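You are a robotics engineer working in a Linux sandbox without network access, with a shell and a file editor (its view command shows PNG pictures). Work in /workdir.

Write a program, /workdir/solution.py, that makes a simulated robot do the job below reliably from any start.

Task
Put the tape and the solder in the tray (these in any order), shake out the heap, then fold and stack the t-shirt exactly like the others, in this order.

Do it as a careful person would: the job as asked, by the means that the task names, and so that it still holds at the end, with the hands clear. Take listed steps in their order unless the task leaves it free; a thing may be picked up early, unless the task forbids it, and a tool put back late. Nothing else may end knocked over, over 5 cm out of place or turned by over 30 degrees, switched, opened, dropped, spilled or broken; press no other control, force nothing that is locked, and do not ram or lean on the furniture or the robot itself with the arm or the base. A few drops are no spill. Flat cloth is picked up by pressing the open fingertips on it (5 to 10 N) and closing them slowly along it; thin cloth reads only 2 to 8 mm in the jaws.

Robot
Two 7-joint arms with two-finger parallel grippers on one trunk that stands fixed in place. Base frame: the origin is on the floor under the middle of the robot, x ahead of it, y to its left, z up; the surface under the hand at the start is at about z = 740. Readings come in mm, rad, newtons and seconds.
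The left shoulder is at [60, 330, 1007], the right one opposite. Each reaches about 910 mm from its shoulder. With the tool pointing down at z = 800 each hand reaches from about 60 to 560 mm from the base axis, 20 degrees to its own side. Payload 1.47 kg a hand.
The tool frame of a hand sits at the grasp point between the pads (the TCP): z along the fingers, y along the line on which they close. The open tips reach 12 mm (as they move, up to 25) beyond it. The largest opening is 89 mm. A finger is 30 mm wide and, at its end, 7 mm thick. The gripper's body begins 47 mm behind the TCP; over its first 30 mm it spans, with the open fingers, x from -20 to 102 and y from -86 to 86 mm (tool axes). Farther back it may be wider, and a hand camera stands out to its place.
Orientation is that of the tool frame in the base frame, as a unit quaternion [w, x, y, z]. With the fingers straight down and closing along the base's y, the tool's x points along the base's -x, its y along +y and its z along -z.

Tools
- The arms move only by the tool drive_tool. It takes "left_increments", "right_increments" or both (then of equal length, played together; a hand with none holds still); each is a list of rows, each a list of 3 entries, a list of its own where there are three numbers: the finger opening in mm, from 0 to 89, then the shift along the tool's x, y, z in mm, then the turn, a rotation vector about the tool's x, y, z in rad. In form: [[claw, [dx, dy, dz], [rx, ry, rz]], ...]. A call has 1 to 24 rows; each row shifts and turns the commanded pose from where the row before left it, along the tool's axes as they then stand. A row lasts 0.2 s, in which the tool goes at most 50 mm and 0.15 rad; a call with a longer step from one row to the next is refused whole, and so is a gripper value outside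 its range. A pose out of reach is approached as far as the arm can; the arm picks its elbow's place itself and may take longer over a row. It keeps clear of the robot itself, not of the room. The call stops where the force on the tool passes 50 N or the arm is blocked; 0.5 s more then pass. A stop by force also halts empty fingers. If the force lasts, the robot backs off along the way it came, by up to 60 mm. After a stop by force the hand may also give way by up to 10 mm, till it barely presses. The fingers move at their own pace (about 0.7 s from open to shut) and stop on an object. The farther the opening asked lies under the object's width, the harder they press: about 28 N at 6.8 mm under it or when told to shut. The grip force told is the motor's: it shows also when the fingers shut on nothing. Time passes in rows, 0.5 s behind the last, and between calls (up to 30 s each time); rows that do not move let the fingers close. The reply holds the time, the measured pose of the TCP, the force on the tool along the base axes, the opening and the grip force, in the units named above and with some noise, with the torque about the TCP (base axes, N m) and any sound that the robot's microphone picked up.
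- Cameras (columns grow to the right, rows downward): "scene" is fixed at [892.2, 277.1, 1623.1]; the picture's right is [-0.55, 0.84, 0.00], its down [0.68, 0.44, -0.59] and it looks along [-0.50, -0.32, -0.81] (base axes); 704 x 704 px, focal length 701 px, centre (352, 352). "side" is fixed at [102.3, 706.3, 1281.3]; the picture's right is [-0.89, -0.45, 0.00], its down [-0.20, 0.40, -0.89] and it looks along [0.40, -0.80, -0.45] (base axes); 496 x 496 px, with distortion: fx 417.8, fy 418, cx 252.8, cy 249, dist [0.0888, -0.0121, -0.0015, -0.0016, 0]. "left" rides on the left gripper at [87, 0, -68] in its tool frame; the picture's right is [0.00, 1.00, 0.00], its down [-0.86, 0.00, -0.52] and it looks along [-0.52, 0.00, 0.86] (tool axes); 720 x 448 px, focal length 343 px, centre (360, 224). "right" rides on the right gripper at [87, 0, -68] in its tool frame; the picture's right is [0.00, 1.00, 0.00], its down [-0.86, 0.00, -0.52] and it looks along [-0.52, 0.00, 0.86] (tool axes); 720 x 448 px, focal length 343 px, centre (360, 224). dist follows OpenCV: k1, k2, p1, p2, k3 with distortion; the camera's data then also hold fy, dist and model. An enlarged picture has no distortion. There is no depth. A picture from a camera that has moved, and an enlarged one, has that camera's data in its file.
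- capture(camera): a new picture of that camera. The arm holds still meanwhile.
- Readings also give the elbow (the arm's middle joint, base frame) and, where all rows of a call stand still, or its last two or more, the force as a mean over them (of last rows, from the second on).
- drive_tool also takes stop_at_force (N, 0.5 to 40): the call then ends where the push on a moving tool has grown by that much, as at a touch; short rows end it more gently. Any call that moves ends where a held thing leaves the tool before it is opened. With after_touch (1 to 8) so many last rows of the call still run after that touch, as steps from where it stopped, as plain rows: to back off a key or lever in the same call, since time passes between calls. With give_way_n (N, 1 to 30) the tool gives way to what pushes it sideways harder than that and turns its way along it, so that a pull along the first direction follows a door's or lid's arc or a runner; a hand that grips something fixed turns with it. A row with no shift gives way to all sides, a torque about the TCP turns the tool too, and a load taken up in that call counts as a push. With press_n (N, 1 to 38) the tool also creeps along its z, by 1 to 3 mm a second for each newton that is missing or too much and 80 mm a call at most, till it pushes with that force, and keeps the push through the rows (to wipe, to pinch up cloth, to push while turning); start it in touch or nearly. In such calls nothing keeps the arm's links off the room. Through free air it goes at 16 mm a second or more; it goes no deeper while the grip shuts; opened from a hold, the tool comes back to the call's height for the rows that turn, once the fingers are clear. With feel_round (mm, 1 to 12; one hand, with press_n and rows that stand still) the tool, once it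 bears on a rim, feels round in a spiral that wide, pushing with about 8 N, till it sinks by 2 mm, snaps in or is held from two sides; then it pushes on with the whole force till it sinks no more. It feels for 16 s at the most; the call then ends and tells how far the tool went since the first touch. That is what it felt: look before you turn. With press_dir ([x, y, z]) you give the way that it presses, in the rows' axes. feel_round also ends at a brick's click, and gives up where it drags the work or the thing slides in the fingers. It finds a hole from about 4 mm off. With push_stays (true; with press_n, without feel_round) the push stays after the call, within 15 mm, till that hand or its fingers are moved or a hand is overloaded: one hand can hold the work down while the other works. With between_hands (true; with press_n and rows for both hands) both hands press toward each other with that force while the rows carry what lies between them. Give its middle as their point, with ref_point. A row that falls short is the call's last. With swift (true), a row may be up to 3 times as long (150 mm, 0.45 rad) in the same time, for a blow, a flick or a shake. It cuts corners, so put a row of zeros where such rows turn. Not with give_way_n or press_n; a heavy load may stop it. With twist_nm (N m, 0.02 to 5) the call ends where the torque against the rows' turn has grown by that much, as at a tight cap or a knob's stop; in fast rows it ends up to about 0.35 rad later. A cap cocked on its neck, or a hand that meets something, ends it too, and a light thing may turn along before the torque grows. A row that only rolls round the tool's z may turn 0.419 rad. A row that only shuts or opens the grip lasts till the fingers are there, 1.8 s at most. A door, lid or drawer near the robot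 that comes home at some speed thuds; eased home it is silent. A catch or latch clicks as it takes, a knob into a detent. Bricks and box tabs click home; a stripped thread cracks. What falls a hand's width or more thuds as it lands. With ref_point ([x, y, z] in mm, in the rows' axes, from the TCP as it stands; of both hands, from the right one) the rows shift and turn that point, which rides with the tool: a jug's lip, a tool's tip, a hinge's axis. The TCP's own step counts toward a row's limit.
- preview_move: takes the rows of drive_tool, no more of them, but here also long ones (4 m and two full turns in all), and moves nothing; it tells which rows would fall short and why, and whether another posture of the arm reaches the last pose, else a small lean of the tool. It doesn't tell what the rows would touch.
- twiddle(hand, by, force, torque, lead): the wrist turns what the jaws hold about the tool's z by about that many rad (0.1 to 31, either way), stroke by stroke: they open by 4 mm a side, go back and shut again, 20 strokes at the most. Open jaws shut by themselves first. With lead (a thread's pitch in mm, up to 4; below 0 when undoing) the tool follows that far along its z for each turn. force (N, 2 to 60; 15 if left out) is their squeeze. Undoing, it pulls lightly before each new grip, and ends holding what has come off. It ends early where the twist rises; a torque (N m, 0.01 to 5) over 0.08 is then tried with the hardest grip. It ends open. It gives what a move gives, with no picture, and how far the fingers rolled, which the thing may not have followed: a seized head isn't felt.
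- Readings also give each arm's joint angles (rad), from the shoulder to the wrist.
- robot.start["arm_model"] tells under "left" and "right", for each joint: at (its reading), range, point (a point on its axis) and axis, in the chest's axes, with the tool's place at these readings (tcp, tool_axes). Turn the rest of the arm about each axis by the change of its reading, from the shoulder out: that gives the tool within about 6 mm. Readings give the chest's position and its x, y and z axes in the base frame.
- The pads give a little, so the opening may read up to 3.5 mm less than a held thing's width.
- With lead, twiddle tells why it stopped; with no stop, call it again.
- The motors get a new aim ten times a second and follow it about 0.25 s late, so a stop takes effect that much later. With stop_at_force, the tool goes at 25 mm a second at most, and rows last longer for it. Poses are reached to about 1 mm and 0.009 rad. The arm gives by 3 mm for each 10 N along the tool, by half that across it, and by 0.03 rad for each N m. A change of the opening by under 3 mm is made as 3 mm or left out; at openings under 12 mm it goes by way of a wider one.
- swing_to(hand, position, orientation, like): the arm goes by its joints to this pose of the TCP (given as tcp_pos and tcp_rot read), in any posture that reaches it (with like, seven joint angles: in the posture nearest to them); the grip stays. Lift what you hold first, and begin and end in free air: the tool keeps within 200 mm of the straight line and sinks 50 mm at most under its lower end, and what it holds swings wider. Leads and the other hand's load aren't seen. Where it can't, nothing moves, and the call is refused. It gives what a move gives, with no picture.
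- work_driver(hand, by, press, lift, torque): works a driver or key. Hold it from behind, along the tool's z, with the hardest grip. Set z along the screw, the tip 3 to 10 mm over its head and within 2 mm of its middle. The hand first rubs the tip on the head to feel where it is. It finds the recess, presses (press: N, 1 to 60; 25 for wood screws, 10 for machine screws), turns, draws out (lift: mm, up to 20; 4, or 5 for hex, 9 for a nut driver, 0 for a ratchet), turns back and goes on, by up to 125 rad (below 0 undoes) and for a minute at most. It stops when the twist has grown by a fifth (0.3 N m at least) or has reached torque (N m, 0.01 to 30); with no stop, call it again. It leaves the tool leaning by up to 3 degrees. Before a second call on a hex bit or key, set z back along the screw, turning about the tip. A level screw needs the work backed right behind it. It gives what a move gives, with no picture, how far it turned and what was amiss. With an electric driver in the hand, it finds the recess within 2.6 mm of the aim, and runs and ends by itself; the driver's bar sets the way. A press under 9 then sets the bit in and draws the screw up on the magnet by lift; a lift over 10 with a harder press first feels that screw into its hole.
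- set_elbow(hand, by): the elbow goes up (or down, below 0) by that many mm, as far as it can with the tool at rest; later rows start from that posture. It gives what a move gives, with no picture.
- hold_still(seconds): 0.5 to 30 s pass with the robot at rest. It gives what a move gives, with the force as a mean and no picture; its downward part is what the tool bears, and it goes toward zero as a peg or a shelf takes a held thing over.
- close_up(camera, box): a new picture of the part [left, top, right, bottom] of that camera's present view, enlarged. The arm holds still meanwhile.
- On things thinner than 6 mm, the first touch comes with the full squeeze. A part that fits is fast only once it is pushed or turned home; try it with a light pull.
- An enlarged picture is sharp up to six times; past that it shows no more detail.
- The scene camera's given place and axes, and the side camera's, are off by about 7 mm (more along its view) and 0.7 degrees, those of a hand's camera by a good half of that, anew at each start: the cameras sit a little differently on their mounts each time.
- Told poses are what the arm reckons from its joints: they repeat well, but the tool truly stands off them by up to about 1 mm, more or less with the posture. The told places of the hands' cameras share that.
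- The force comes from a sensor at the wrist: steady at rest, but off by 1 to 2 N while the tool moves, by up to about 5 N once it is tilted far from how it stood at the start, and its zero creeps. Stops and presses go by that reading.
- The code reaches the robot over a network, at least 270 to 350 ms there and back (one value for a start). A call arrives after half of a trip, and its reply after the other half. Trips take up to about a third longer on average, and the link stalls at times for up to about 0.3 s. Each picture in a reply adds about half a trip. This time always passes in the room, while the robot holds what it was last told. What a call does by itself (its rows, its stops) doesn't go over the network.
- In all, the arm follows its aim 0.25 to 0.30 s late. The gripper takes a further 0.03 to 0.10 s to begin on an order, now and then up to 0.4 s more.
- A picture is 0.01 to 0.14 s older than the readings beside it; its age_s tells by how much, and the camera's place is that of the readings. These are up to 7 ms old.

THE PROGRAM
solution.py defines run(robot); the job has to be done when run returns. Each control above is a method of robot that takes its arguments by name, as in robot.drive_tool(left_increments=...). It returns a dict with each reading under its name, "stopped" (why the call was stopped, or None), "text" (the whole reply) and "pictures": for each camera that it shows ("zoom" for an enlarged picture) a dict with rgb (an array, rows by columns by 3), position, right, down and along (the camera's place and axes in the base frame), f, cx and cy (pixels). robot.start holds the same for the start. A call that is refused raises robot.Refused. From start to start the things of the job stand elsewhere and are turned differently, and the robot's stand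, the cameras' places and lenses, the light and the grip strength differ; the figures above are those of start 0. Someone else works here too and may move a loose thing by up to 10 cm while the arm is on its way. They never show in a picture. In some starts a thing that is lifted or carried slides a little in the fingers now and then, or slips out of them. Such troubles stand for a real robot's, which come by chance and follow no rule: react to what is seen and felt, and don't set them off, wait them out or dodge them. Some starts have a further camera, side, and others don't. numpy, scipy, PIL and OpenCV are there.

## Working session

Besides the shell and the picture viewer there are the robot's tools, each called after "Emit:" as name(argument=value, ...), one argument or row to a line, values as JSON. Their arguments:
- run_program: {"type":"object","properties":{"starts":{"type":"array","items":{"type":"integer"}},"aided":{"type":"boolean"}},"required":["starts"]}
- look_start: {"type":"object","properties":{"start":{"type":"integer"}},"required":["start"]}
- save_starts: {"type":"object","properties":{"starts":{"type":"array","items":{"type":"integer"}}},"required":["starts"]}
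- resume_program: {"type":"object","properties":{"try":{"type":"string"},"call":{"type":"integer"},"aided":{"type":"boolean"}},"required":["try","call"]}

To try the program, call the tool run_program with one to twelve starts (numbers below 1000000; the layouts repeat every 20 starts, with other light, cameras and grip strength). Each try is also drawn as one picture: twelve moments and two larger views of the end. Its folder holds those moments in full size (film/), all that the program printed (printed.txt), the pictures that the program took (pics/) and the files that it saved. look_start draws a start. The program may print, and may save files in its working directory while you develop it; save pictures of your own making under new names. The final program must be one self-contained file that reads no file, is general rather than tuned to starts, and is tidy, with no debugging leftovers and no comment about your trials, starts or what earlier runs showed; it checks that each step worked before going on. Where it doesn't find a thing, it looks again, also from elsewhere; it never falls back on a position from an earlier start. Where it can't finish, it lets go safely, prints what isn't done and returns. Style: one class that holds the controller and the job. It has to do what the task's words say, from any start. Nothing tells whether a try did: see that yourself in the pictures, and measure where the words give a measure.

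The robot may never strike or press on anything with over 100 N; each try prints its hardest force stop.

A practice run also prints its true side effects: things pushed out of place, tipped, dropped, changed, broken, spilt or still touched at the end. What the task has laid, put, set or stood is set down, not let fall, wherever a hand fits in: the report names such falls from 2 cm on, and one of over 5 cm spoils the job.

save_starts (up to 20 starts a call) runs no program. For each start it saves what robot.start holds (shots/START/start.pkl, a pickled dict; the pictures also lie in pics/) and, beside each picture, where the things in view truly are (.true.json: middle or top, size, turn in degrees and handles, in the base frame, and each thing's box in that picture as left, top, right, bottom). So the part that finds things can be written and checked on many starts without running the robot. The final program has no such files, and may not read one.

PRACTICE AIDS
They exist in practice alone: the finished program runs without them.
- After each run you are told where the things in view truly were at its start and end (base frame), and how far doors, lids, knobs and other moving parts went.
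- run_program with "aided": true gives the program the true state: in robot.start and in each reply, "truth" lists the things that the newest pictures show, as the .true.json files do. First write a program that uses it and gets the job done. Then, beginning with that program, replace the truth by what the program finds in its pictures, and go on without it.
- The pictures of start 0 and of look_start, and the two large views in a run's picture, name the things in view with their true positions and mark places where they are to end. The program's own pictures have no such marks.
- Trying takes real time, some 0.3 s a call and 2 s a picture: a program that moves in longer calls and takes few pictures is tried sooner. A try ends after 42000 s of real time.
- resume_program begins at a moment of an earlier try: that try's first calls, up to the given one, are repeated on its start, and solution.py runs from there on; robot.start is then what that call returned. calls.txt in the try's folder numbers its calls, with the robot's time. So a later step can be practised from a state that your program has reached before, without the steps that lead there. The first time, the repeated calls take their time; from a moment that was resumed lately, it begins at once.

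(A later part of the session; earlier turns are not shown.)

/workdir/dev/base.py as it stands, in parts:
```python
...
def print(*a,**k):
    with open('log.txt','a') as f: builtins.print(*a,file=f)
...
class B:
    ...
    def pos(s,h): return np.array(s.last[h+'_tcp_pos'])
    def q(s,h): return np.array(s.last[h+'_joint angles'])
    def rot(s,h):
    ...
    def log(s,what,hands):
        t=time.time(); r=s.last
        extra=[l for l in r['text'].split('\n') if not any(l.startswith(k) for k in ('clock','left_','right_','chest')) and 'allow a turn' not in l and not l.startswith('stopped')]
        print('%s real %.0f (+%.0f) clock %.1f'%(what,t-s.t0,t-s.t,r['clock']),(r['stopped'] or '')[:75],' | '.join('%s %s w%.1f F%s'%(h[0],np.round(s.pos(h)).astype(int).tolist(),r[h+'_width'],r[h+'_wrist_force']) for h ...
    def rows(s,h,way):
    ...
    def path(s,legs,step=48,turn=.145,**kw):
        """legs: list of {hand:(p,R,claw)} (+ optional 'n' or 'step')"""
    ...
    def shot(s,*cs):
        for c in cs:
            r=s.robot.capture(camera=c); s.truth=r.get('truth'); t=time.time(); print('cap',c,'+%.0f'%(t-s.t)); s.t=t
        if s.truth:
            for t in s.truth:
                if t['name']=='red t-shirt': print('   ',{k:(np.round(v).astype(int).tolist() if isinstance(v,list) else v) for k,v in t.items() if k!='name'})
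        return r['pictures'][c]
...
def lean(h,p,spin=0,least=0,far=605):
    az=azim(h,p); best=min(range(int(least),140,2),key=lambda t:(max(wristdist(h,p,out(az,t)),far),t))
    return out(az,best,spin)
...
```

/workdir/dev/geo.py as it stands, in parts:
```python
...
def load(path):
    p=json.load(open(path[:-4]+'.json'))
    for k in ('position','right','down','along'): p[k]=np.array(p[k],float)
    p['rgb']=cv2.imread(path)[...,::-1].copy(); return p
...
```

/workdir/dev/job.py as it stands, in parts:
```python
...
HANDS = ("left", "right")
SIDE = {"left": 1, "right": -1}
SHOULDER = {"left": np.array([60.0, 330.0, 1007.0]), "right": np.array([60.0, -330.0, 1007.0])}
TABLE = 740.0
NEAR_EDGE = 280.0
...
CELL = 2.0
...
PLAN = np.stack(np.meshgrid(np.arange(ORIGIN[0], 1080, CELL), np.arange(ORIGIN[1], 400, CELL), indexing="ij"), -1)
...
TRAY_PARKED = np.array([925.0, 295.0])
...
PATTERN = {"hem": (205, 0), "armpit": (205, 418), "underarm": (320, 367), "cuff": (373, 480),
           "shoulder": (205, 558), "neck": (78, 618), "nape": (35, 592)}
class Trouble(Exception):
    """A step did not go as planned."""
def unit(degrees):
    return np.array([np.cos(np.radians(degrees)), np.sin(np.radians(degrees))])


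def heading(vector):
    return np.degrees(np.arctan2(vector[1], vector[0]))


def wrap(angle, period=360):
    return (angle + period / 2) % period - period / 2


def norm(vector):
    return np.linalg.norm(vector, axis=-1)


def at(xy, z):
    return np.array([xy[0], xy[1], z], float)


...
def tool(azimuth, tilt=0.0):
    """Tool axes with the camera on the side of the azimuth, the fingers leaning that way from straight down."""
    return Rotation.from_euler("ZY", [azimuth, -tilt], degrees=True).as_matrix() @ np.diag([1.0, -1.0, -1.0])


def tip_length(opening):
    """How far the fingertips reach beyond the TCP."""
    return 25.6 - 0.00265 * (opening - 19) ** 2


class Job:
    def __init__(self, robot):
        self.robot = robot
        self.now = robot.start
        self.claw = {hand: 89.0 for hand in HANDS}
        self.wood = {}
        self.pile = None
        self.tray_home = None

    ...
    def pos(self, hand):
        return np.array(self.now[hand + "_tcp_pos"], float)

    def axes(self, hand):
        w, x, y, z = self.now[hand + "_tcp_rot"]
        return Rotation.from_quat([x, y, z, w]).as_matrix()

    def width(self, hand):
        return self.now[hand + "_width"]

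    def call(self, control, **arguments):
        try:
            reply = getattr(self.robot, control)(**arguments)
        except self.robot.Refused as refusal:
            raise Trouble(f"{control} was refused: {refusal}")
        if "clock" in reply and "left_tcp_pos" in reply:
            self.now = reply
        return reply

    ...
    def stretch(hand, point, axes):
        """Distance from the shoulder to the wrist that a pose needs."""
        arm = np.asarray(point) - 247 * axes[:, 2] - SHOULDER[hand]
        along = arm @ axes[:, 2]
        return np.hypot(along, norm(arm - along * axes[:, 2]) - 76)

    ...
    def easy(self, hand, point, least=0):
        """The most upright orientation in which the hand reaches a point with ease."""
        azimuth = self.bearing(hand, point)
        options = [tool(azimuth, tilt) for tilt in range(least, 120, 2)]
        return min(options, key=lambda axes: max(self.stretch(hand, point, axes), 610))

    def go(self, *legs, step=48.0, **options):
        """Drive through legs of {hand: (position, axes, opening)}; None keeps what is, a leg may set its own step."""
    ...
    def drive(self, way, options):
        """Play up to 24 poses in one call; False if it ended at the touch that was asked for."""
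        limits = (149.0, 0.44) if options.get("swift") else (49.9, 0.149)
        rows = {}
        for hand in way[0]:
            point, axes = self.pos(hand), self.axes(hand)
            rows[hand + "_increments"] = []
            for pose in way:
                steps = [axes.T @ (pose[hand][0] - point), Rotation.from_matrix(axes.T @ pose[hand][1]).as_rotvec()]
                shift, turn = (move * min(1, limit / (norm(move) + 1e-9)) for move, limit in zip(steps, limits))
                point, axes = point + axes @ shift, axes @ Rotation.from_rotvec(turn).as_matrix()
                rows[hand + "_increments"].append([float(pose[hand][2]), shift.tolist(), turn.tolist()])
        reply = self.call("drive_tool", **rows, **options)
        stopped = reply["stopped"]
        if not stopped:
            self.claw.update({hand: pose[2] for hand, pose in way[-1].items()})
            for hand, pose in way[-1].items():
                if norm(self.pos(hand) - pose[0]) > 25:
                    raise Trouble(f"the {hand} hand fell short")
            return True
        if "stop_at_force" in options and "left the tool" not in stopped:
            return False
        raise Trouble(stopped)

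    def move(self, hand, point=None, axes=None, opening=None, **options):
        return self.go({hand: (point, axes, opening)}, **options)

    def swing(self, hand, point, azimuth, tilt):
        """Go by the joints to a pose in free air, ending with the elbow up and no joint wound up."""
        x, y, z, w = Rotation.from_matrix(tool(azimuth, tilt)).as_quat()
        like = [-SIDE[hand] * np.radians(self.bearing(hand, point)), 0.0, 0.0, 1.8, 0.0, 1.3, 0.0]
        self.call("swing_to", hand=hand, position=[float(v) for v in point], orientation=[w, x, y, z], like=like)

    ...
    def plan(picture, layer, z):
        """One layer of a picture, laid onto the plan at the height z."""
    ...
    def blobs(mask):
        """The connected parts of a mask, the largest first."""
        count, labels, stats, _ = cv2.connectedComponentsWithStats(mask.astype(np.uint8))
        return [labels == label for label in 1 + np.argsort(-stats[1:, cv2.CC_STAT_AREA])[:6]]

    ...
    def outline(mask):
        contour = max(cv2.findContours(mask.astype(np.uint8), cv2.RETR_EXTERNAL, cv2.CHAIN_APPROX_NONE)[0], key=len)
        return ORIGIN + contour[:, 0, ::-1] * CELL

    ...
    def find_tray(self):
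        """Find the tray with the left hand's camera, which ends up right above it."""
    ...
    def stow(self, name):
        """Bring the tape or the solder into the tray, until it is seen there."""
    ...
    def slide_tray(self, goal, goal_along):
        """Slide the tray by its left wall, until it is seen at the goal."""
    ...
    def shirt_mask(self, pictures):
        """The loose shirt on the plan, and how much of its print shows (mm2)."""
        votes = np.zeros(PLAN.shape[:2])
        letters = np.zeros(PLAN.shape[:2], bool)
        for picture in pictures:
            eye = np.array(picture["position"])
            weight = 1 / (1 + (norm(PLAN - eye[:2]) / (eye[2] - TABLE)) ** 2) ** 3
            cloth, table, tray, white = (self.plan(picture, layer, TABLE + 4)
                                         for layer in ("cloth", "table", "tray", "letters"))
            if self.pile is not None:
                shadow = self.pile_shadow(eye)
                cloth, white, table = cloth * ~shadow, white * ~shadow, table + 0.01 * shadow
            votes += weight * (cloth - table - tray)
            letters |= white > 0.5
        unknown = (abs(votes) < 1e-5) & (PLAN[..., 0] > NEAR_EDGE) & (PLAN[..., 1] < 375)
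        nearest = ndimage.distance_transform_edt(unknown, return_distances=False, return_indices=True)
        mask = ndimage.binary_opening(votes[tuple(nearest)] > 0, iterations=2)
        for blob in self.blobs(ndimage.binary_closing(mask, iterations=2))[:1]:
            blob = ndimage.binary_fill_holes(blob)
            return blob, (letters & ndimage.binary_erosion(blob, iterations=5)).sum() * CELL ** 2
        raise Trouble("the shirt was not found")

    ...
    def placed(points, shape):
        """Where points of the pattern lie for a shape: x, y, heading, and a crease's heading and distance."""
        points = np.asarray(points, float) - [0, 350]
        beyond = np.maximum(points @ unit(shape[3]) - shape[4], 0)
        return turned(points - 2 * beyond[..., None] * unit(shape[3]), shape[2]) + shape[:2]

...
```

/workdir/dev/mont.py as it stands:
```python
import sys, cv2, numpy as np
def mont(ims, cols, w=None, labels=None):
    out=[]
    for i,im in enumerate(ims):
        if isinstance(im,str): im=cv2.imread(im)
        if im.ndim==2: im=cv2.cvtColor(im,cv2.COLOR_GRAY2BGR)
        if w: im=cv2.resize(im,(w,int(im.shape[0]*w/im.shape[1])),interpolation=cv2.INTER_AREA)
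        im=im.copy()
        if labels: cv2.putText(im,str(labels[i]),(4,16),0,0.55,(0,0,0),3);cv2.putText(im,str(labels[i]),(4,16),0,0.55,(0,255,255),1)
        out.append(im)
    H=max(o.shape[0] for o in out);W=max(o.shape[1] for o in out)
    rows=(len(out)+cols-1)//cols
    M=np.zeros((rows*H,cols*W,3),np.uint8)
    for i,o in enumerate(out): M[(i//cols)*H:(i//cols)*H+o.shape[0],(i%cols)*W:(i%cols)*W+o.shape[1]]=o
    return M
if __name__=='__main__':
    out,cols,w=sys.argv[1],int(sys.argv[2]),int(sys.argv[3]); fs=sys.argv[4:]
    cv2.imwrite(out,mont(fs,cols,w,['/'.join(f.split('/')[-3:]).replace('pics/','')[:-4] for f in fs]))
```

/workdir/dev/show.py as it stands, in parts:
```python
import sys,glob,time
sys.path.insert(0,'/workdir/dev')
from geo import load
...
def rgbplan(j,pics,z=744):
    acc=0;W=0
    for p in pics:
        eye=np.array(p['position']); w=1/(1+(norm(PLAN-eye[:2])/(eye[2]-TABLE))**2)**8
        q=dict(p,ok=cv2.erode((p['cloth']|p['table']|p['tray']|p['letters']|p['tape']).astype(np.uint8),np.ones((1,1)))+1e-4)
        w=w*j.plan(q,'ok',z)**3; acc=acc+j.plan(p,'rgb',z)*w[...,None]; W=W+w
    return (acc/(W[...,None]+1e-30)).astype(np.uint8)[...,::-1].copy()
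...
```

View /workdir/view/a.png

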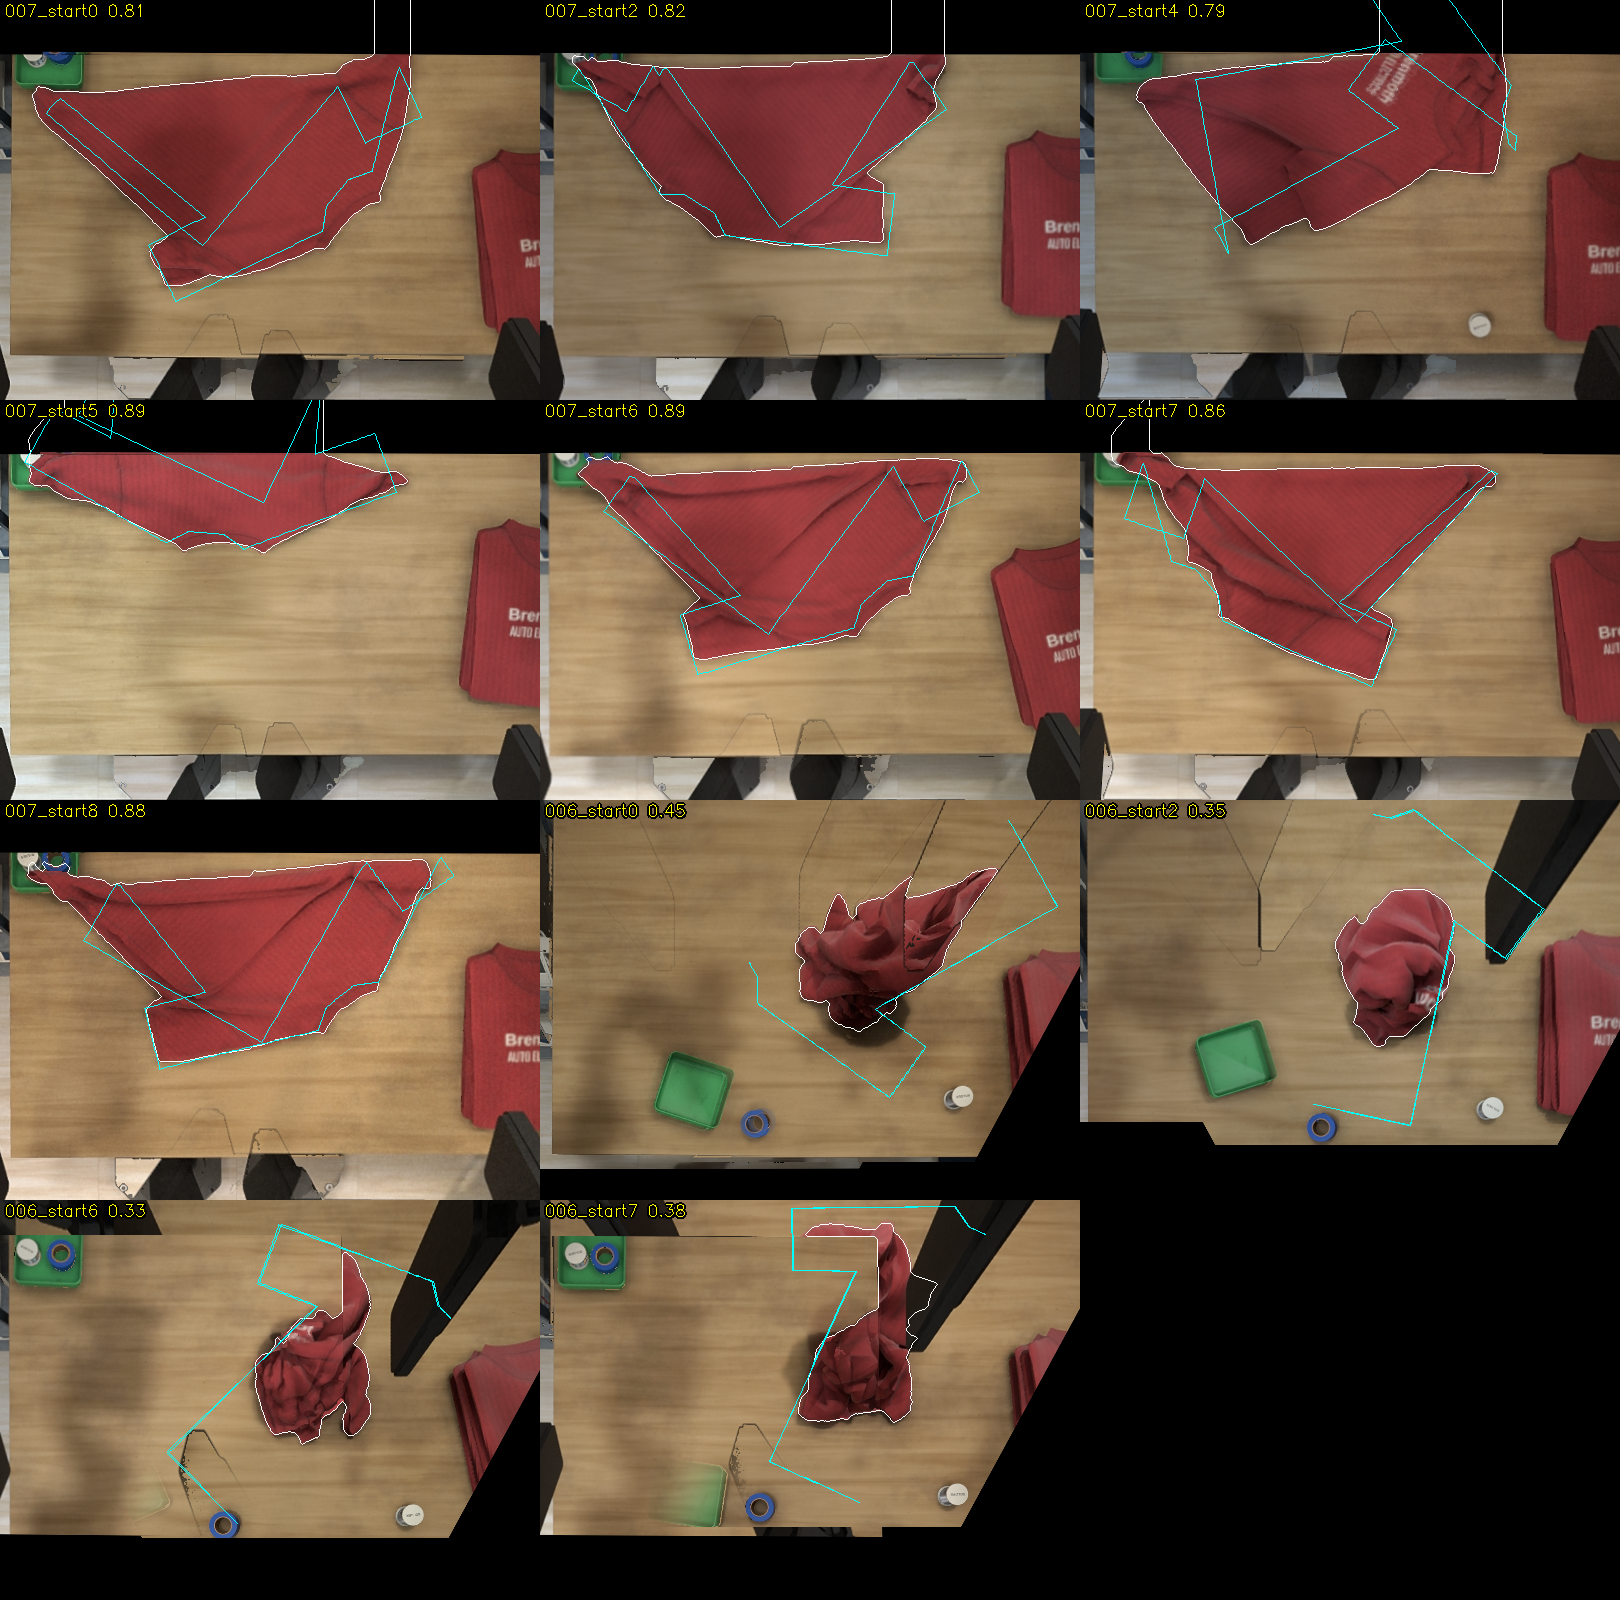

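```bash
cd /workdir; python3 - <<'E'
s=open('dev/job.py').read()
s=s.replace('''        unknown = (abs(votes) < 1e-5) & (PLAN[..., 0] > NEAR_EDGE) & (PLAN[..., 1] < 375)
        nearest = ndimage.distance_transform_edt(unknown, return_distances=False, return_indices=True)
        mask = ndimage.binary_opening(votes[tuple(nearest)] > 0, iterations=2)
''','''        unknown = (abs(votes) < 1e-5) & (PLAN[..., 0] > NEAR_EDGE) & (PLAN[..., 1] < 375)
        gap, nearest = ndimage.distance_transform_edt(unknown, return_indices=True)
        mask = ndimage.binary_opening((votes[tuple(nearest)] > 0) & (gap * CELL < 25), iterations=2)
''')
s+='''
    def tip_near(self, mask, point, outward, radius=70):
        """The corner of a mask near a point that juts out most in a direction, and the heading into the cloth."""
        edge = self.outline(mask)
        edge = edge[norm(edge - point) < max(radius, norm(edge - point).min() + 20)]
        tip = edge[np.argmax(edge @ unit(outward))]
        cloth = PLAN[mask]
        return tip, heading(cloth[norm(cloth - tip) < 45].mean(0) - tip)

    def corner(self, mask, shape, name, side):
        """A corner of the pattern as it really lies: its tip, the heading into it, and its distance from the fit."""
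        spot = np.array(PATTERN[name]) * [side, 1]
        inward = np.array({"hem": (-1, 1), "cuff": (-1.3, -0.5), "shoulder": (-0.4, -1)}[name]) * [side, 1]
        point, inner = self.placed([spot, spot + inward * 50], shape)
        tip, into = self.tip_near(mask, point, heading(point - inner))
        return tip, into, norm(tip - point)

    def survey(self):
        """Raise both empty hands over the table and see how the shirt lies."""
        self.go({"left": ([440, 130, 1290], tool(-10, 38), 0), "right": ([440, -230, 1290], tool(0, 38), 0)},
                step=90, swift=True)
        return self.shirt_mask([self.picture(hand) for hand in HANDS])

    def find_pile(self):
        """Measure the pile with the right hand's camera: middle, heading of the collar, length and width."""
        for place in ([430, -620, 1200], [520, -600, 1280], [380, -520, 1280]):
            self.move("right", place, tool(-20, 32), 0)
            picture = self.picture("right")
            mask = self.plan(picture, "cloth", TABLE + 36) > 0.5
            for blob in self.blobs(ndimage.binary_opening(mask, iterations=3)):
                centre, size, angle = cv2.minAreaRect(self.outline(blob).astype(np.float32))
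                if 260 < min(size) < 350 and 340 < max(size) < 440 and blob.sum() * CELL ** 2 > 0.8 * np.prod(size):
                    self.pile = (np.array(centre), wrap(angle, 90), np.array([max(size), min(size)]))
                    return
        raise Trouble("the pile was not found")

    # ---------------------------------------------------------------- handling cloth

    def pinch_lean(self, hand, point, along):
        """Azimuth and tilt that reach a point on the table with the fingers closing most nearly across a heading."""
        bearing = self.bearing(hand, point)
        least = 30 if SIDE[hand] * point[1] < -60 and point[0] < 520 else 0
        options = [(azimuth, tilt) for azimuth in bearing + np.arange(-90, 91, 5) for tilt in range(least, 55, 5)
                   if self.stretch(hand, at(point, TABLE + 26), tool(azimuth, tilt)) < 632
                   and (not least or abs(azimuth - bearing) < 45)]
        if not options:
            raise Trouble(f"the {hand} hand cannot reach the cloth")
        return min(options, key=lambda lean: abs(wrap(lean[0] - along, 180)) + lean[1] + 0.1 * abs(lean[0] - bearing))

    @staticmethod
    def touching(point, azimuth, tilt, opening, lift=0.0):
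        """The pose in which the fingertips stand on a point of the table, or some way above it."""
        length, (cosine, sine) = tip_length(opening), unit(tilt)
        back = length * sine - 10 * min(1, tilt / 15)
        return at(point - unit(azimuth) * back, TABLE + lift + length * cosine + 15 * sine), tool(azimuth, tilt), opening

    def pinch(self, grips, opening=50, lift=0.0):
        """Pinch up the cloth at {hand: (point, heading of the fingers' broad side)}."""
        leans = {hand: self.pinch_lean(hand, *grip) for hand, grip in grips.items()}

        def leg(width, above):
            return {hand: self.touching(grips[hand][0], *leans[hand], width, lift + above) for hand in grips}

        self.go(dict(leg(opening, 110), step=90), dict(leg(opening, 12), step=40), leg(opening, 0),
                leg(opening / 2, 0), leg(0, 0), swift=True)
        self.check_hold(*grips)

    def check_hold(self, *hands):
        for hand in hands:
            if self.width(hand) < 1:
                raise Trouble(f"the {hand} hand holds no cloth")

    def let_go(self, *hands):
        self.go({hand: (None, None, 40) for hand in hands},
                {hand: (self.pos(hand) + [0, 0, 40] - self.axes(hand)[:, 2] * 50, None, 60) for hand in hands})

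    def both(self, left, right, least=0, **extra):
        return dict(left=(left, self.easy("left", left, least), None),
                    right=(right, self.easy("right", right, least), None), **extra)

    @staticmethod
    def shakes(points, count):
        """Legs that jerk the hands down from their points and up again."""
        return [dict({hand: (np.asarray(point) - [0, 0, drop], None, None) for hand, point in points.items()}, step=140)
                for drop in (110, 0) * count]

    def tauten(self, most):
        """Draw the hands apart until the cloth between them is taut; gives their distance."""
        left, right = self.pos("left"), self.pos("right")
        apart = (left - right) / norm(left - right) * most / 2
        self.go({"left": (left + apart, None, None), "right": (right - apart, None, None)}, step=6, stop_at_force=2.5)
        self.check_hold(*HANDS)
        return norm(self.pos("left") - self.pos("right"))

    def between(self, start, end, count, least=0):
        """Legs that take both hands from one pair of points to another."""
        start, end = np.array(start, float), np.array(end, float)
        return [self.both(*(start + (end - start) * part), least) for part in np.arange(1, count + 1) / count]

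    # ---------------------------------------------------------------- shaking out

    def shake_loose(self, mask):
        """Hang the shirt by a jutting corner, take the lowest corner too, shake it and lay it down between them."""
        edge = self.outline(mask)
        middle = PLAN[mask].mean(0)
        edge = edge[(norm(edge - SHOULDER["right"][:2]) < 810) & (edge[:, 0] > NEAR_EDGE + 5) & (edge[:, 1] < 365)]
        far = edge[np.argmax(norm(edge - middle))]
        tip, into = self.tip_near(mask, far, heading(far - middle), 10)
        self.move("left", [420, 400, 1150], tool(0, 30), 60, step=90, swift=True)
        self.pinch({"right": (tip + unit(into) * 20, into)}, 60)
        start, top, low = self.pos("right") + [0, 0, 150], np.array([480, 0, 1580]), np.array([480, -440, 940])
        side = np.array([450, 170, 1530])
        rise = [start + (top - start) * part for part in (0, 0.33, 0.66, 1)]
        fall = [side + (low - side) * part for part in (0, 0.33, 0.66, 1)]
        self.go(*({"right": (point, self.easy("right", point), None), "step": 80} for point in rise),
                *self.shakes({"right": top}, 3), swift=True)
        self.check_hold("right")
        self.go(*({"right": (point, self.easy("right", point, 20), None), "step": 55} for point in fall),
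                {"left": ([480, 170, 1120], tool(-25, 32), 60), "step": 90}, swift=True)
        mask, _ = self.shirt_mask([self.picture("left")])
        edge = self.outline(mask)
        tip, into = self.tip_near(mask, edge[np.argmax(edge[:, 1])], 90, 10)
        length = norm(tip - low[:2]) + low[2] - TABLE
        self.pinch({"left": (tip + unit(into) * 20, into)}, 60)
        half = np.array([0, np.clip(length - 170, 300, 640) / 2, 0])
        middle = np.array([480, -110, 1230])
        self.go(*self.between([self.pos(hand) for hand in HANDS], [middle + half, middle - half], 2), step=80, swift=True)
        half[1] = self.tauten(260) / 2 - 8
        near, far = np.array([330, -110, 1190]), np.array([760, -110, TABLE + 38])
        self.go(self.both(middle + half, middle - half), *self.shakes({"left": middle + half, "right": middle - half}, 2),
                self.both(near + half, near - half),
                *self.between([near + half, near - half], [far + half, far - half], 3), step=60, swift=True)
        self.let_go(*HANDS)

    def free_corner(self, mask, shape, name, side):
        """The grip on a corner that lies in the open with no other part of the shirt at it, or None."""
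        tip, into, off = self.corner(mask, shape, name, side)
        spot = np.array(PATTERN[name]) * [side, 1]
        half = np.array(list(PATTERN.values()), float)
        others = np.vstack([half, half * [-1, 1]])
        others = others[norm(others - spot) > 200]
        if off > 75 or tip[0] < NEAR_EDGE or norm(self.placed(others, shape) - tip).min() < 60:
            return None
        return tip + unit(into) * 20, into

    def spread_by_side(self, hem, cuff):
        """Lift the shirt by a corner of the hem and the cuff on the same side, and lay it across the table."""
        hem_hand, cuff_hand = HANDS if hem[0][1] > cuff[0][1] else HANDS[::-1]
        side = SIDE[hem_hand]
        self.pinch({hem_hand: hem, cuff_hand: cuff})

        def pair(x, z, gap, lead, rise):
            span = np.sqrt(gap ** 2 - lead ** 2 - rise ** 2)
            points = {hem_hand: np.array([x, side * 130, z]),
                      cuff_hand: np.array([x + lead, side * (130 - span), z + rise])}
            return [points[hand] for hand in HANDS]

        self.go(*self.between([self.pos(hand) for hand in HANDS], pair(470, 1380, 480, 0, 90), 3), step=80, swift=True)
        gap = self.tauten(140) - 20
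        top, near, far = pair(470, 1380, gap, 0, 90), pair(290, 1330, gap, 0, 90), pair(745, TABLE + 38, gap, 60, 0)
        self.go(self.both(*top), *self.shakes(dict(zip(HANDS, top)), 2), self.both(*near), *self.between(near, far, 4),
                step=60, swift=True)
        self.let_go(*HANDS)
'''
open('dev/job.py','w').write(s)
E
cat > dev/devjob.py <<'E'
import sys,time,pickle,builtins,os
sys.path.insert(0,'/workdir/dev')
import job
from job import *
import show
def log(*a):
    with open('log.txt','a') as f: builtins.print(*a,file=f)
def say(*a): builtins.print(*a); log('##',*a)
job.print=say
def I(v): return np.round(np.asarray(v,float)).astype(int).tolist()
class Dev(Job):
    def __init__(s,robot,load=None):
        super().__init__(robot); s.t0=s.t=time.time(); s.n=0; s.k=0; s.truth=robot.start.get('truth')
        if load:
            s.__dict__.update(pickle.load(open(f'/workdir/runs/{load}/state.pkl','rb'))); s.save()
            for h in HANDS: s.claw[h]=0 if s.width(h)<12 else s.width(h)
    def save(s): pickle.dump({k:getattr(s,k) for k in ('pile','tray_home','wood')},open('state.pkl','wb'))
    def call(s,control,**a):
        r=super().call(control,**a); t=time.time(); s.n+=1; s.truth=r.get('truth') or s.truth
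        who=[f.function for f in __import__('inspect').stack()[1:7] if f.function not in('drive','go','move','call','<genexpr>','<listcomp>')][:2]
        if 'left_tcp_pos' in r:
            hands=[h for h in HANDS if h+'_increments' in a or a.get('hand')==h] or HANDS
            extra=[l[:230] for l in r['text'].split('\n') if not l.startswith(('clock','left_','right_','chest','stopped')) and 'allow a turn' not in l]
            log(s.n,'/'.join(who[::-1]),len(a.get(hands[0]+'_increments',[])),'r%.0f(+%.0f) c%.1f'%(t-s.t0,t-s.t,r['clock']),(r['stopped'] or '')[:80],' | '.join('%s%s w%.1f F%s q%s'%(h[0],I(s.pos(h)),s.width(h),I(r[h+'_wrist_force']),np.round(r[h+'_joint angles'],1).tolist()) for h in hands).replace(', ',','),extra or '')
        else:
            log(s.n,control,a,'+%.0f'%(t-s.t))
            for x in r.get('truth') or []:
                if x['name']=='red t-shirt': log('    ',{k:(I(v) if isinstance(v,list) else v) for k,v in x.items() if k in('own_corners','neck','lies_open','top_z')})
        s.t=t; return r
    def thing(s,name): return [t for t in s.truth or [] if t['name']==name and 'centre' in t]
    def shirt_mask(s,pics):
        m,L=super().shirt_mask(pics); s.mask=m; s.im=show.rgbplan(s,pics); s.k+=1; s.shape=None; s.pts=[]; s.draw(); log('   mask',s.k,'area',m.sum()*4,'letters',L); return m,L
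    def draw(s):
        if hasattr(s,'im'): cv2.imwrite('see%02d.png'%s.k,show.draw(s,s.im,s.mask,s.shape,s.pts))
    def fit_shape(s,m):
        sh,q=super().fit_shape(m); s.shape=sh; s.draw(); log('   fit',I(sh),round(q,3)); return sh,q
    def pinch(s,grips,*a,**k):
        if hasattr(s,'im'): s.pts+=[g[0] for g in grips.values()]; s.draw()
        log('   pinch',{h:(I(g[0]),I(g[1]),I(s.pinch_lean(h,*g))) for h,g in grips.items()},a,k); return super().pinch(grips,*a,**k)
    def tauten(s,*a,**k):
        g=super().tauten(*a,**k); log('   taut',g); return g
E
cat > solution.py <<'E'
import sys; sys.path.insert(0,'/workdir/dev')
from devjob import *
def run(robot):
    j=Dev(robot)
    try:
        j.swing('left',[480,300,1080],0,25); j.swing('right',[450,-200,1100],20,25)
        j.stow('tape'); j.stow('solder')
        j.find_pile(); say('pile',j.pile,[(t['centre'],t['yaw']) for t in j.thing('folded red t-shirt')])
        j.tray_home=j.find_tray(); say('tray',j.tray_home,[(t['centre'],t['yaw']) for t in j.thing('tray')]); j.save()
        j.slide_tray(TRAY_PARKED,90)
        j.survey()
        for h,p,a in(('left',[1,1,1],0),):
            for x,z in ((470,1400),(300,1400),(240,1400),(400,1200),(600,1050),(860,950),(470,1400),(240,1400),(600,1050)):
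                j.go(j.both([x,140,z],[x,-200,z]),step=60,swift=True)
        j.slide_tray(*j.tray_home)
    except Trouble as t: say('TROUBLE',t)
E
```

```text
(no output)
```

Emit:
run_program(
  starts=[0,3,4,6],
  aided=true,
)

```text
start 0: the program ran to its end; ended at 127 s after 84 calls; force stops 0; side effects: none; picture: runs/011_start0/film.png
truly, at the start (base frame, mm): tape middle [350.0, -37.0, 749.0], turned -94.0 degrees; tray top [410.0, 95.0, 744.0], turned -107.0 degrees; solder middle [403.0, -437.0, 752.0], turned 97.0 degrees; red t-shirt middle [641.0, -240.0, 793.0], its own corners (two of the hem, then the upper outer ends) [[736.0, -268.0, 742.0], [687.0, -249.0, 741.0], [739.0, -159.0, 753.0], [719.0, -193.0, 744.0]], the middle of its top edge [617.0, -242.0, 833.0], 12% lying open; tray middle [410.0, 95.0, 753.0], turned -107.0 degrees
truly, at the end (base frame, mm): tape middle [403.0, 74.0, 753.0], turned -89.0 degrees; tray top [403.0, 106.0, 744.0], turned -101.0 degrees; solder middle [423.0, 123.0, 756.0], turned 103.0 degrees; red t-shirt middle [641.0, -240.0, 793.0], its own corners (two of the hem, then the upper outer ends) [[736.0, -268.0, 742.0], [687.0, -249.0, 741.0], [739.0, -159.0, 753.0], [719.0, -193.0, 744.0]], the middle of its top edge [617.0, -242.0, 833.0], 12% lying open; tray middle [403.0, 106.0, 753.0], turned -101.0 degrees; folded red t-shirt middle [522.0, -691.0, 769.0], turned -83.0 degrees
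tape: stopped in row 4 (right hand): the held thing left the tool; the commanded pose is now the measured one
pile (array([ 518.00402832, -697.03625488]), 6.282492160797119, array([351.96524048, 278.37316895])) [([522.0, -691.0, 769.0], -83.0)]
tray (array([410.25942993, 101.84326935]), 72.89727020263672) [([412.0, 99.0, 753.0], -107.0)]
tray: the fingers met something
tray: the fingers met something
tray: the fingers met something
tray: the fingers met something
TROUBLE the tray could not be moved

start 3: the program ran to its end; ended at 227 s after 149 calls; force stops 0; side effects: none; picture: runs/011_start3/film.png
truly, at the start (base frame, mm): tape middle [376.0, -89.0, 749.0], turned -97.0 degrees; tray top [442.0, 77.0, 744.0], turned -104.0 degrees; solder middle [362.0, -452.0, 752.0], turned 119.0 degrees; red t-shirt middle [641.0, -241.0, 793.0], its own corners (two of the hem, then the upper outer ends) [[736.0, -268.0, 742.0], [687.0, -249.0, 741.0], [739.0, -159.0, 753.0], [719.0, -193.0, 744.0]], the middle of its top edge [617.0, -242.0, 833.0], 12% lying open; tray middle [442.0, 77.0, 753.0], turned -104.0 degrees
truly, at the end (base frame, mm): tape middle [434.0, 44.0, 753.0], turned -96.0 degrees; tray top [442.0, 77.0, 744.0], turned -104.0 degrees; solder middle [362.0, -452.0, 752.0], turned 119.0 degrees; red t-shirt middle [641.0, -241.0, 793.0], its own corners (two of the hem, then the upper outer ends) [[736.0, -268.0, 742.0], [687.0, -249.0, 741.0], [739.0, -159.0, 753.0], [719.0, -193.0, 744.0]], the middle of its top edge [617.0, -242.0, 833.0], 12% lying open; tray middle [442.0, 77.0, 753.0], turned -104.0 degrees
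solder: it is no longer there
solder: it is no longer there
solder: it is no longer there
solder: it is no longer there
solder: it is no longer there
solder: it is no longer there
TROUBLE the solder is not in the tray

start 4: the program ran to its end; ended at 112 s after 72 calls; force stops 0; side effects: none; picture: runs/011_start4/film.png
truly, at the start (base frame, mm): tape middle [354.0, -44.0, 749.0], turned -87.0 degrees; tray top [465.0, 98.0, 744.0], turned -80.0 degrees; solder middle [350.0, -426.0, 752.0], turned 119.0 degrees; red t-shirt middle [646.0, -241.0, 779.0], its own corners (two of the hem, then the upper outer ends) [[774.0, -246.0, 742.0], [634.0, -275.0, 741.0], [749.0, -133.0, 742.0], [731.0, -308.0, 741.0]], the middle of its top edge [512.0, -209.0, 744.0], 13% lying open; tray middle [465.0, 98.0, 753.0], turned -80.0 degrees
truly, at the end (base frame, mm): tape middle [463.0, 72.0, 753.0], turned -83.0 degrees; tray top [455.0, 100.0, 744.0], turned -75.0 degrees; solder middle [456.0, 128.0, 756.0], turned 123.0 degrees; red t-shirt middle [646.0, -241.0, 779.0], its own corners (two of the hem, then the upper outer ends) [[774.0, -246.0, 742.0], [634.0, -275.0, 741.0], [749.0, -133.0, 742.0], [731.0, -308.0, 741.0]], the middle of its top edge [512.0, -209.0, 744.0], 13% lying open; tray middle [455.0, 100.0, 753.0], turned -75.0 degrees; folded red t-shirt middle [500.0, -671.0, 769.0], turned -89.0 degrees
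pile (array([ 500.58901978, -673.90405273]), 0.5729387402534485, array([357.4821167 , 282.40588379])) [([500.0, -671.0, 769.0], -89.0)]
tray (array([465.60083008,  95.55569458]), 100.49147701263428) [([465.0, 98.0, 753.0], -80.0)]
tray: the fingers met something
tray: the fingers met something
tray: the fingers met something
tray: the fingers met something
TROUBLE the tray could not be moved

start 6: the program crashed; ended at 85 s after 50 calls; force stops 0; side effects: odds tray is still touched; picture: runs/011_start6/film.png
truly, at the start (base frame, mm): tape middle [348.0, -52.0, 749.0], turned -59.0 degrees; tray top [418.0, 139.0, 744.0], turned -67.0 degrees; solder middle [367.0, -414.0, 752.0], turned 96.0 degrees; red t-shirt middle [646.0, -219.0, 779.0], its own corners (two of the hem, then the upper outer ends) [[518.0, -214.0, 742.0], [658.0, -184.0, 741.0], [543.0, -326.0, 742.0], [561.0, -151.0, 741.0]], the middle of its top edge [781.0, -251.0, 744.0], 13% lying open; tray middle [418.0, 139.0, 753.0], turned -67.0 degrees
truly, at the end (base frame, mm): tape middle [429.0, 113.0, 754.0], turned -57.0 degrees; tray top [415.0, 141.0, 744.0], turned -67.0 degrees; solder middle [413.0, 167.0, 757.0], turned 96.0 degrees; red t-shirt middle [646.0, -219.0, 779.0], its own corners (two of the hem, then the upper outer ends) [[518.0, -214.0, 742.0], [658.0, -184.0, 741.0], [543.0, -326.0, 742.0], [561.0, -151.0, 741.0]], the middle of its top edge [781.0, -251.0, 744.0], 13% lying open; tray middle [415.0, 142.0, 753.0], turned -67.0 degrees; folded red t-shirt middle [537.0, -670.0, 769.0], turned -76.0 degrees
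pile (array([ 534.56079102, -671.3104248 ]), 13.642914772033691, array([352.65408325, 277.10015869])) [([537.0, -670.0, 769.0], -76.0)]
tray (array([418.03448486, 143.5861969 ]), 113.1985912322998) [([418.0, 139.0, 753.0], -67.0)]
Traceback (most recent call last):
  File "solution.py", line 10, in run
    j.slide_tray(TRAY_PARKED,90)
    ~~~~~~~~~~~~^^^^^^^^^^^^^^^^
  File "/workdir/dev/job.py", line 325, in slide_tray
    bend = (tray + goal) / 2 + [0, 50] * (norm(tray - goal) > 300)
                               ~~~~~~~~^~~~~~~~~~~~~~~~~~~~~~~~~~~
TypeError: can't multiply sequence by non-int of type 'numpy.bool'
```

```bash
cd /workdir; cut -c1-200 runs/011_start0/log.txt | head -70; ls runs/011_start3/pics | head -30; python3 dev/mont.py view/a.png 4 480 $(ls runs/011_start3/pics/*right.png | head -12) $(ls runs/011_start0/pics/*left.png | head -4)
```

```text
1 run/swing 0 r2(+2) c4.0  l[480,299,1080] w88.7 F[0,0,0] q[0.4,-0.5,-0.2,2.4,-0.2,0.9,0.2] 
2 run/swing 0 r4(+2) c7.7  r[450,-200,1100] w88.7 F[0,0,0] q[0.3,-0.6,-0.0,2.3,0.0,0.9,-0.0] 
3 run/stow 1 r5(+1) c8.8  r[450,-200,1100] w88.7 F[0,1,0] q[0.3,-0.6,-0.0,2.3,0.0,0.9,-0.0] 
4 capture {'camera': 'right'} +1
     {'top_z': 900.0, 'own_corners': [[736, -268, 742], [687, -249, 741], [739, -159, 753], [719, -193, 744]], 'lies_open': 0.12, 'neck': [617, -242, 833]}
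5 capture {'camera': 'right'} +1
     {'top_z': 900.0, 'own_corners': [[736, -268, 742], [687, -249, 741], [739, -159, 753], [719, -193, 744]], 'lies_open': 0.12, 'neck': [617, -242, 833]}
6 stow/carry 8 r9(+2) c12.5  r[401,45,929] w88.7 F[0,0,0] q[0.6,0.2,0.2,2.0,-0.1,1.0,-0.4] 
7 capture {'camera': 'right'} +1
     {'top_z': 900.0, 'own_corners': [[736, -268, 742], [687, -249, 741], [739, -159, 753], [719, -193, 744]], 'lies_open': 0.12, 'neck': [617, -242, 833]}
8 stow/carry 6 r11(+2) c15.1  r[354,-40,830] w88.7 F[1,0,0] q[0.6,0.0,0.2,2.4,-0.0,0.7,-0.5] 
9 capture {'camera': 'right'} +1
     {'top_z': 900.0, 'own_corners': [[736, -268, 742], [687, -249, 741], [739, -159, 753], [719, -193, 744]], 'lies_open': 0.12, 'neck': [617, -242, 833]}
10 stow/carry 1 r13(+1) c17.2  r[352,-39,787] w77.9 F[1,0,0] q[0.6,0.2,0.2,2.5,-0.1,0.5,-0.4] 
11 stow/carry 3 r14(+1) c18.9  r[352,-39,766] w77.9 F[0,0,0] q[0.6,0.2,0.2,2.5,-0.1,0.5,-0.4] 
12 stow/carry 1 r16(+2) c21.0  r[351,-39,766] w52.4 F[0,0,0] q[0.6,0.2,0.2,2.5,-0.1,0.5,-0.4] 
13 stow/carry 4 r18(+2) c22.6 stopped in row 4 (right hand): the held thing left the tool; the commanded pose  r[407,65,800] w46.2 F[0,0,0] q[0.6,0.4,0.2,2.0,-0.1,0.7,-0.3] 
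## tape: stopped in row 4 (right hand): the held thing left the tool; the commanded pose is now the measured one
14 run/stow 4 r19(+1) c24.3  r[407,65,960] w56.4 F[0,0,-1] q[0.6,0.2,0.3,1.8,-0.1,1.1,-0.4] 
15 run/stow 8 r21(+2) c27.0  r[449,-200,1101] w88.7 F[0,0,0] q[0.3,-0.6,0.0,2.3,0.0,0.9,-0.1] 
16 capture {'camera': 'right'} +1
     {'top_z': 900.0, 'own_corners': [[736, -268, 742], [687, -249, 741], [739, -159, 753], [719, -193, 744]], 'lies_open': 0.12, 'neck': [617, -242, 833]}
17 capture {'camera': 'right'} +1
     {'top_z': 900.0, 'own_corners': [[736, -268, 742], [687, -249, 741], [739, -159, 753], [719, -193, 744]], 'lies_open': 0.12, 'neck': [617, -242, 833]}
18 stow/carry 8 r25(+2) c31.3  r[401,46,931] w88.7 F[0,0,0] q[0.6,0.2,0.3,2.0,-0.1,1.0,-0.4] 
19 capture {'camera': 'right'} +1
     {'top_z': 900.0, 'own_corners': [[736, -268, 742], [687, -249, 741], [739, -159, 753], [719, -193, 744]], 'lies_open': 0.12, 'neck': [617, -242, 833]}
20 stow/carry 5 r27(+1) c33.9  r[398,3,830] w88.7 F[0,0,0] q[0.5,0.2,0.2,2.2,-0.1,0.7,-0.4] 
21 capture {'camera': 'right'} +1
     {'top_z': 900.0, 'own_corners': [[736, -268, 742], [687, -249, 741], [739, -159, 753], [719, -193, 744]], 'lies_open': 0.12, 'neck': [617, -242, 833]}
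22 stow/carry 1 r29(+1) c36.2  r[396,3,787] w77.9 F[0,0,0] q[0.5,0.3,0.2,2.2,-0.1,0.6,-0.4] 
23 stow/carry 3 r30(+1) c38.0  r[396,4,765] w77.9 F[0,0,0] q[0.6,0.4,0.2,2.2,-0.1,0.6,-0.4] 
24 stow/carry 1 r32(+2) c40.0  r[396,4,765] w52.7 F[0,0,0] q[0.6,0.4,0.2,2.2,-0.1,0.6,-0.4] 
25 stow/carry 3 r33(+2) c41.5  r[408,66,799] w52.7 F[0,0,0] q[0.7,0.4,0.2,2.0,-0.1,0.7,-0.3] 
26 stow/carry 4 r36(+3) c43.9 stopped in row 4 (right hand): the force on the tool changed by as much as was a r[408,66,769] w52.7 F[1,0,1] q[0.7,0.5,0.2,2.0,-0.2,0.7,-0.3] 
27 stow/carry 1 r37(+1) c45.2  r[408,66,769] w62.9 F[0,0,0] q[0.7,0.5,0.2,2.0,-0.2,0.7,-0.3] 
28 run/stow 4 r39(+1) c46.8  r[406,67,960] w72.8 F[0,0,0] q[0.6,0.2,0.3,1.8,-0.1,1.1,-0.4] 
29 run/stow 8 r40(+2) c49.3  r[449,-201,1100] w88.7 F[0,0,0] q[0.3,-0.6,0.0,2.3,0.0,0.9,-0.0] 
30 capture {'camera': 'right'} +1
     {'top_z': 900.0, 'own_corners': [[736, -268, 742], [687, -249, 741], [739, -159, 753], [719, -193, 744]], 'lies_open': 0.12, 'neck': [617, -242, 833]}
31 capture {'camera': 'right'} +1
     {'top_z': 900.0, 'own_corners': [[736, -268, 742], [687, -249, 741], [739, -159, 753], [719, -193, 744]], 'lies_open': 0.12, 'neck': [617, -242, 833]}
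32 run/stow 1 r42(+1) c51.4  r[450,-199,1099] w88.7 F[0,0,0] q[0.3,-0.6,0.0,2.3,0.0,0.9,-0.1] 
33 capture {'camera': 'right'} +1
     {'top_z': 900.0, 'own_corners': [[736, -268, 742], [687, -249, 741], [739, -159, 753], [719, -193, 744]], 'lies_open': 0.12, 'neck': [617, -242, 833]}
34 stow/search 1 r44(+1) c53.0  r[450,-199,1100] w88.7 F[0,1,-1] q[0.3,-0.6,0.0,2.3,0.0,0.9,-0.1] 
35 stow/search 2 r45(+1) c54.3  r[450,-250,1101] w88.7 F[0,0,0] q[0.2,-0.6,-0.0,2.4,-0.0,1.0,0.0] 
36 capture {'camera': 'right'} +1
     {'top_z': 900.0, 'own_corners': [[736, -268, 742], [687, -249, 741], [739, -159, 753], [719, -193, 744]], 'lies_open': 0.12, 'neck': [617, -242, 833]}
37 capture {'camera': 'right'} +1
     {'top_z': 900.0, 'own_corners': [[736, -268, 742], [687, -249, 741], [739, -159, 753], [719, -193, 744]], 'lies_open': 0.12, 'neck': [617, -242, 833]}
38 stow/carry 9 r48(+2) c58.1  r[402,47,928] w88.7 F[0,0,0] q[0.6,0.2,0.2,2.0,-0.0,1.0,-0.4] 
39 capture {'camera': 'right'} +1
     {'top_z': 900.0, 'own_corners': [[736, -268, 742], [687, -249, 741], [739, -159, 753], [719, -193, 744]], 'lies_open': 0.12, 'neck': [617, -242, 833]}
40 stow/carry 15 r51(+3) c62.7  r[403,-442,833] w88.7 F[0,0,0] q[0.1,-0.1,-0.5,2.6,-0.1,0.7,-1.5] 
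41 capture {'camera': 'right'} +1
     {'top_z': 900.0, 'own_corners': [[736, -268, 742], [687, -249, 741], [739, -159, 753], [719, -193, 744]], 'lies_open': 0.12, 'neck': [617, -242, 833]}
42 stow/carry 1 r53(+1) c64.8  r[406,-435,792] w63.6 F[0,0,0] q[0.2,-0.0,-0.5,2.6,-0.0,0.5,-1.5] 
43 stow/carry 3 r55(+1) c66.7  r[406,-434,768] w63.6 F[0,0,0] q[0.2,0.1,-0.4,2.6,0.1,0.4,-1.6] 
44 stow/carry 1 r57(+2) c68.7  r[406,-435,768] w39.4 F[0,0,1] q[0.2,0.1,-0.4,2.6,0.1,0.4,-1.6] 
45 stow/carry 13 r61(+4) c72.2  r[429,118,801] w39.4 F[1,0,-2] q[0.9,0.6,0.0,1.8,-0.0,0.8,-0.4] 
46 stow/carry 4 r64(+3) c74.6 stopped in row 4 (right hand): the force on the tool changed by as much as was a r[432,118,772] w39.4 F[0,0,0] q[0.8,0.6,0.0,1.8,-0.0,0.8,-0.4] 
47 stow/carry 1 r65(+1) c75.9  r[432,118,772] w49.3 F[0,0,0] q[0.8,0.6,0.0,1.8,-0.0,0.8,-0.4] 
48 run/stow 4 r66(+1) c77.5  r[431,118,960] w59.2 F[0,1,-1] q[0.8,0.4,0.1,1.6,-0.0,1.2,-0.4] 
49 run/stow 8 r67(+1) c80.0  r[451,-199,1101] w88.7 F[1,0,-1] q[0.5,-0.6,-0.2,2.3,-0.1,0.9,0.1] 
50 capture {'camera': 'right'} +1
     {'top_z': 900.0, 'own_corners': [[736, -268, 742], [687, -249, 741], [739, -159, 753], [719, -193, 744]], 'lies_open': 0.12, 'neck': [617, -242, 833]}
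51 capture {'camera': 'right'} +1
     {'top_z': 900.0, 'own_corners': [[736, -268, 742], [687, -249, 741], [739, -159, 753], [719, -193, 744]], 'lies_open': 0.12, 'neck': [617, -242, 833]}
52 run/find_pile 10 r71(+2) c84.1  r[430,-620,1201] w0.0 F[0,0,0] q[0.2,-0.5,-0.7,2.0,-0.3,1.1,-0.1] 
000_left.json
000_left.png
000_right.json
000_right.png
000_scene.json
000_scene.png
000_side.json
000_side.png
005_right.json
005_right.png
006_right.json
006_right.png
008_right.json
008_right.png
011_right.json
011_right.png
022_right.json
022_right.png
023_right.json
023_right.png
026_right.json
026_right.png
029_right.json
029_right.png
033_right.json
033_right.png
037_right.json
037_right.png
038_right.json
038_right.png
```

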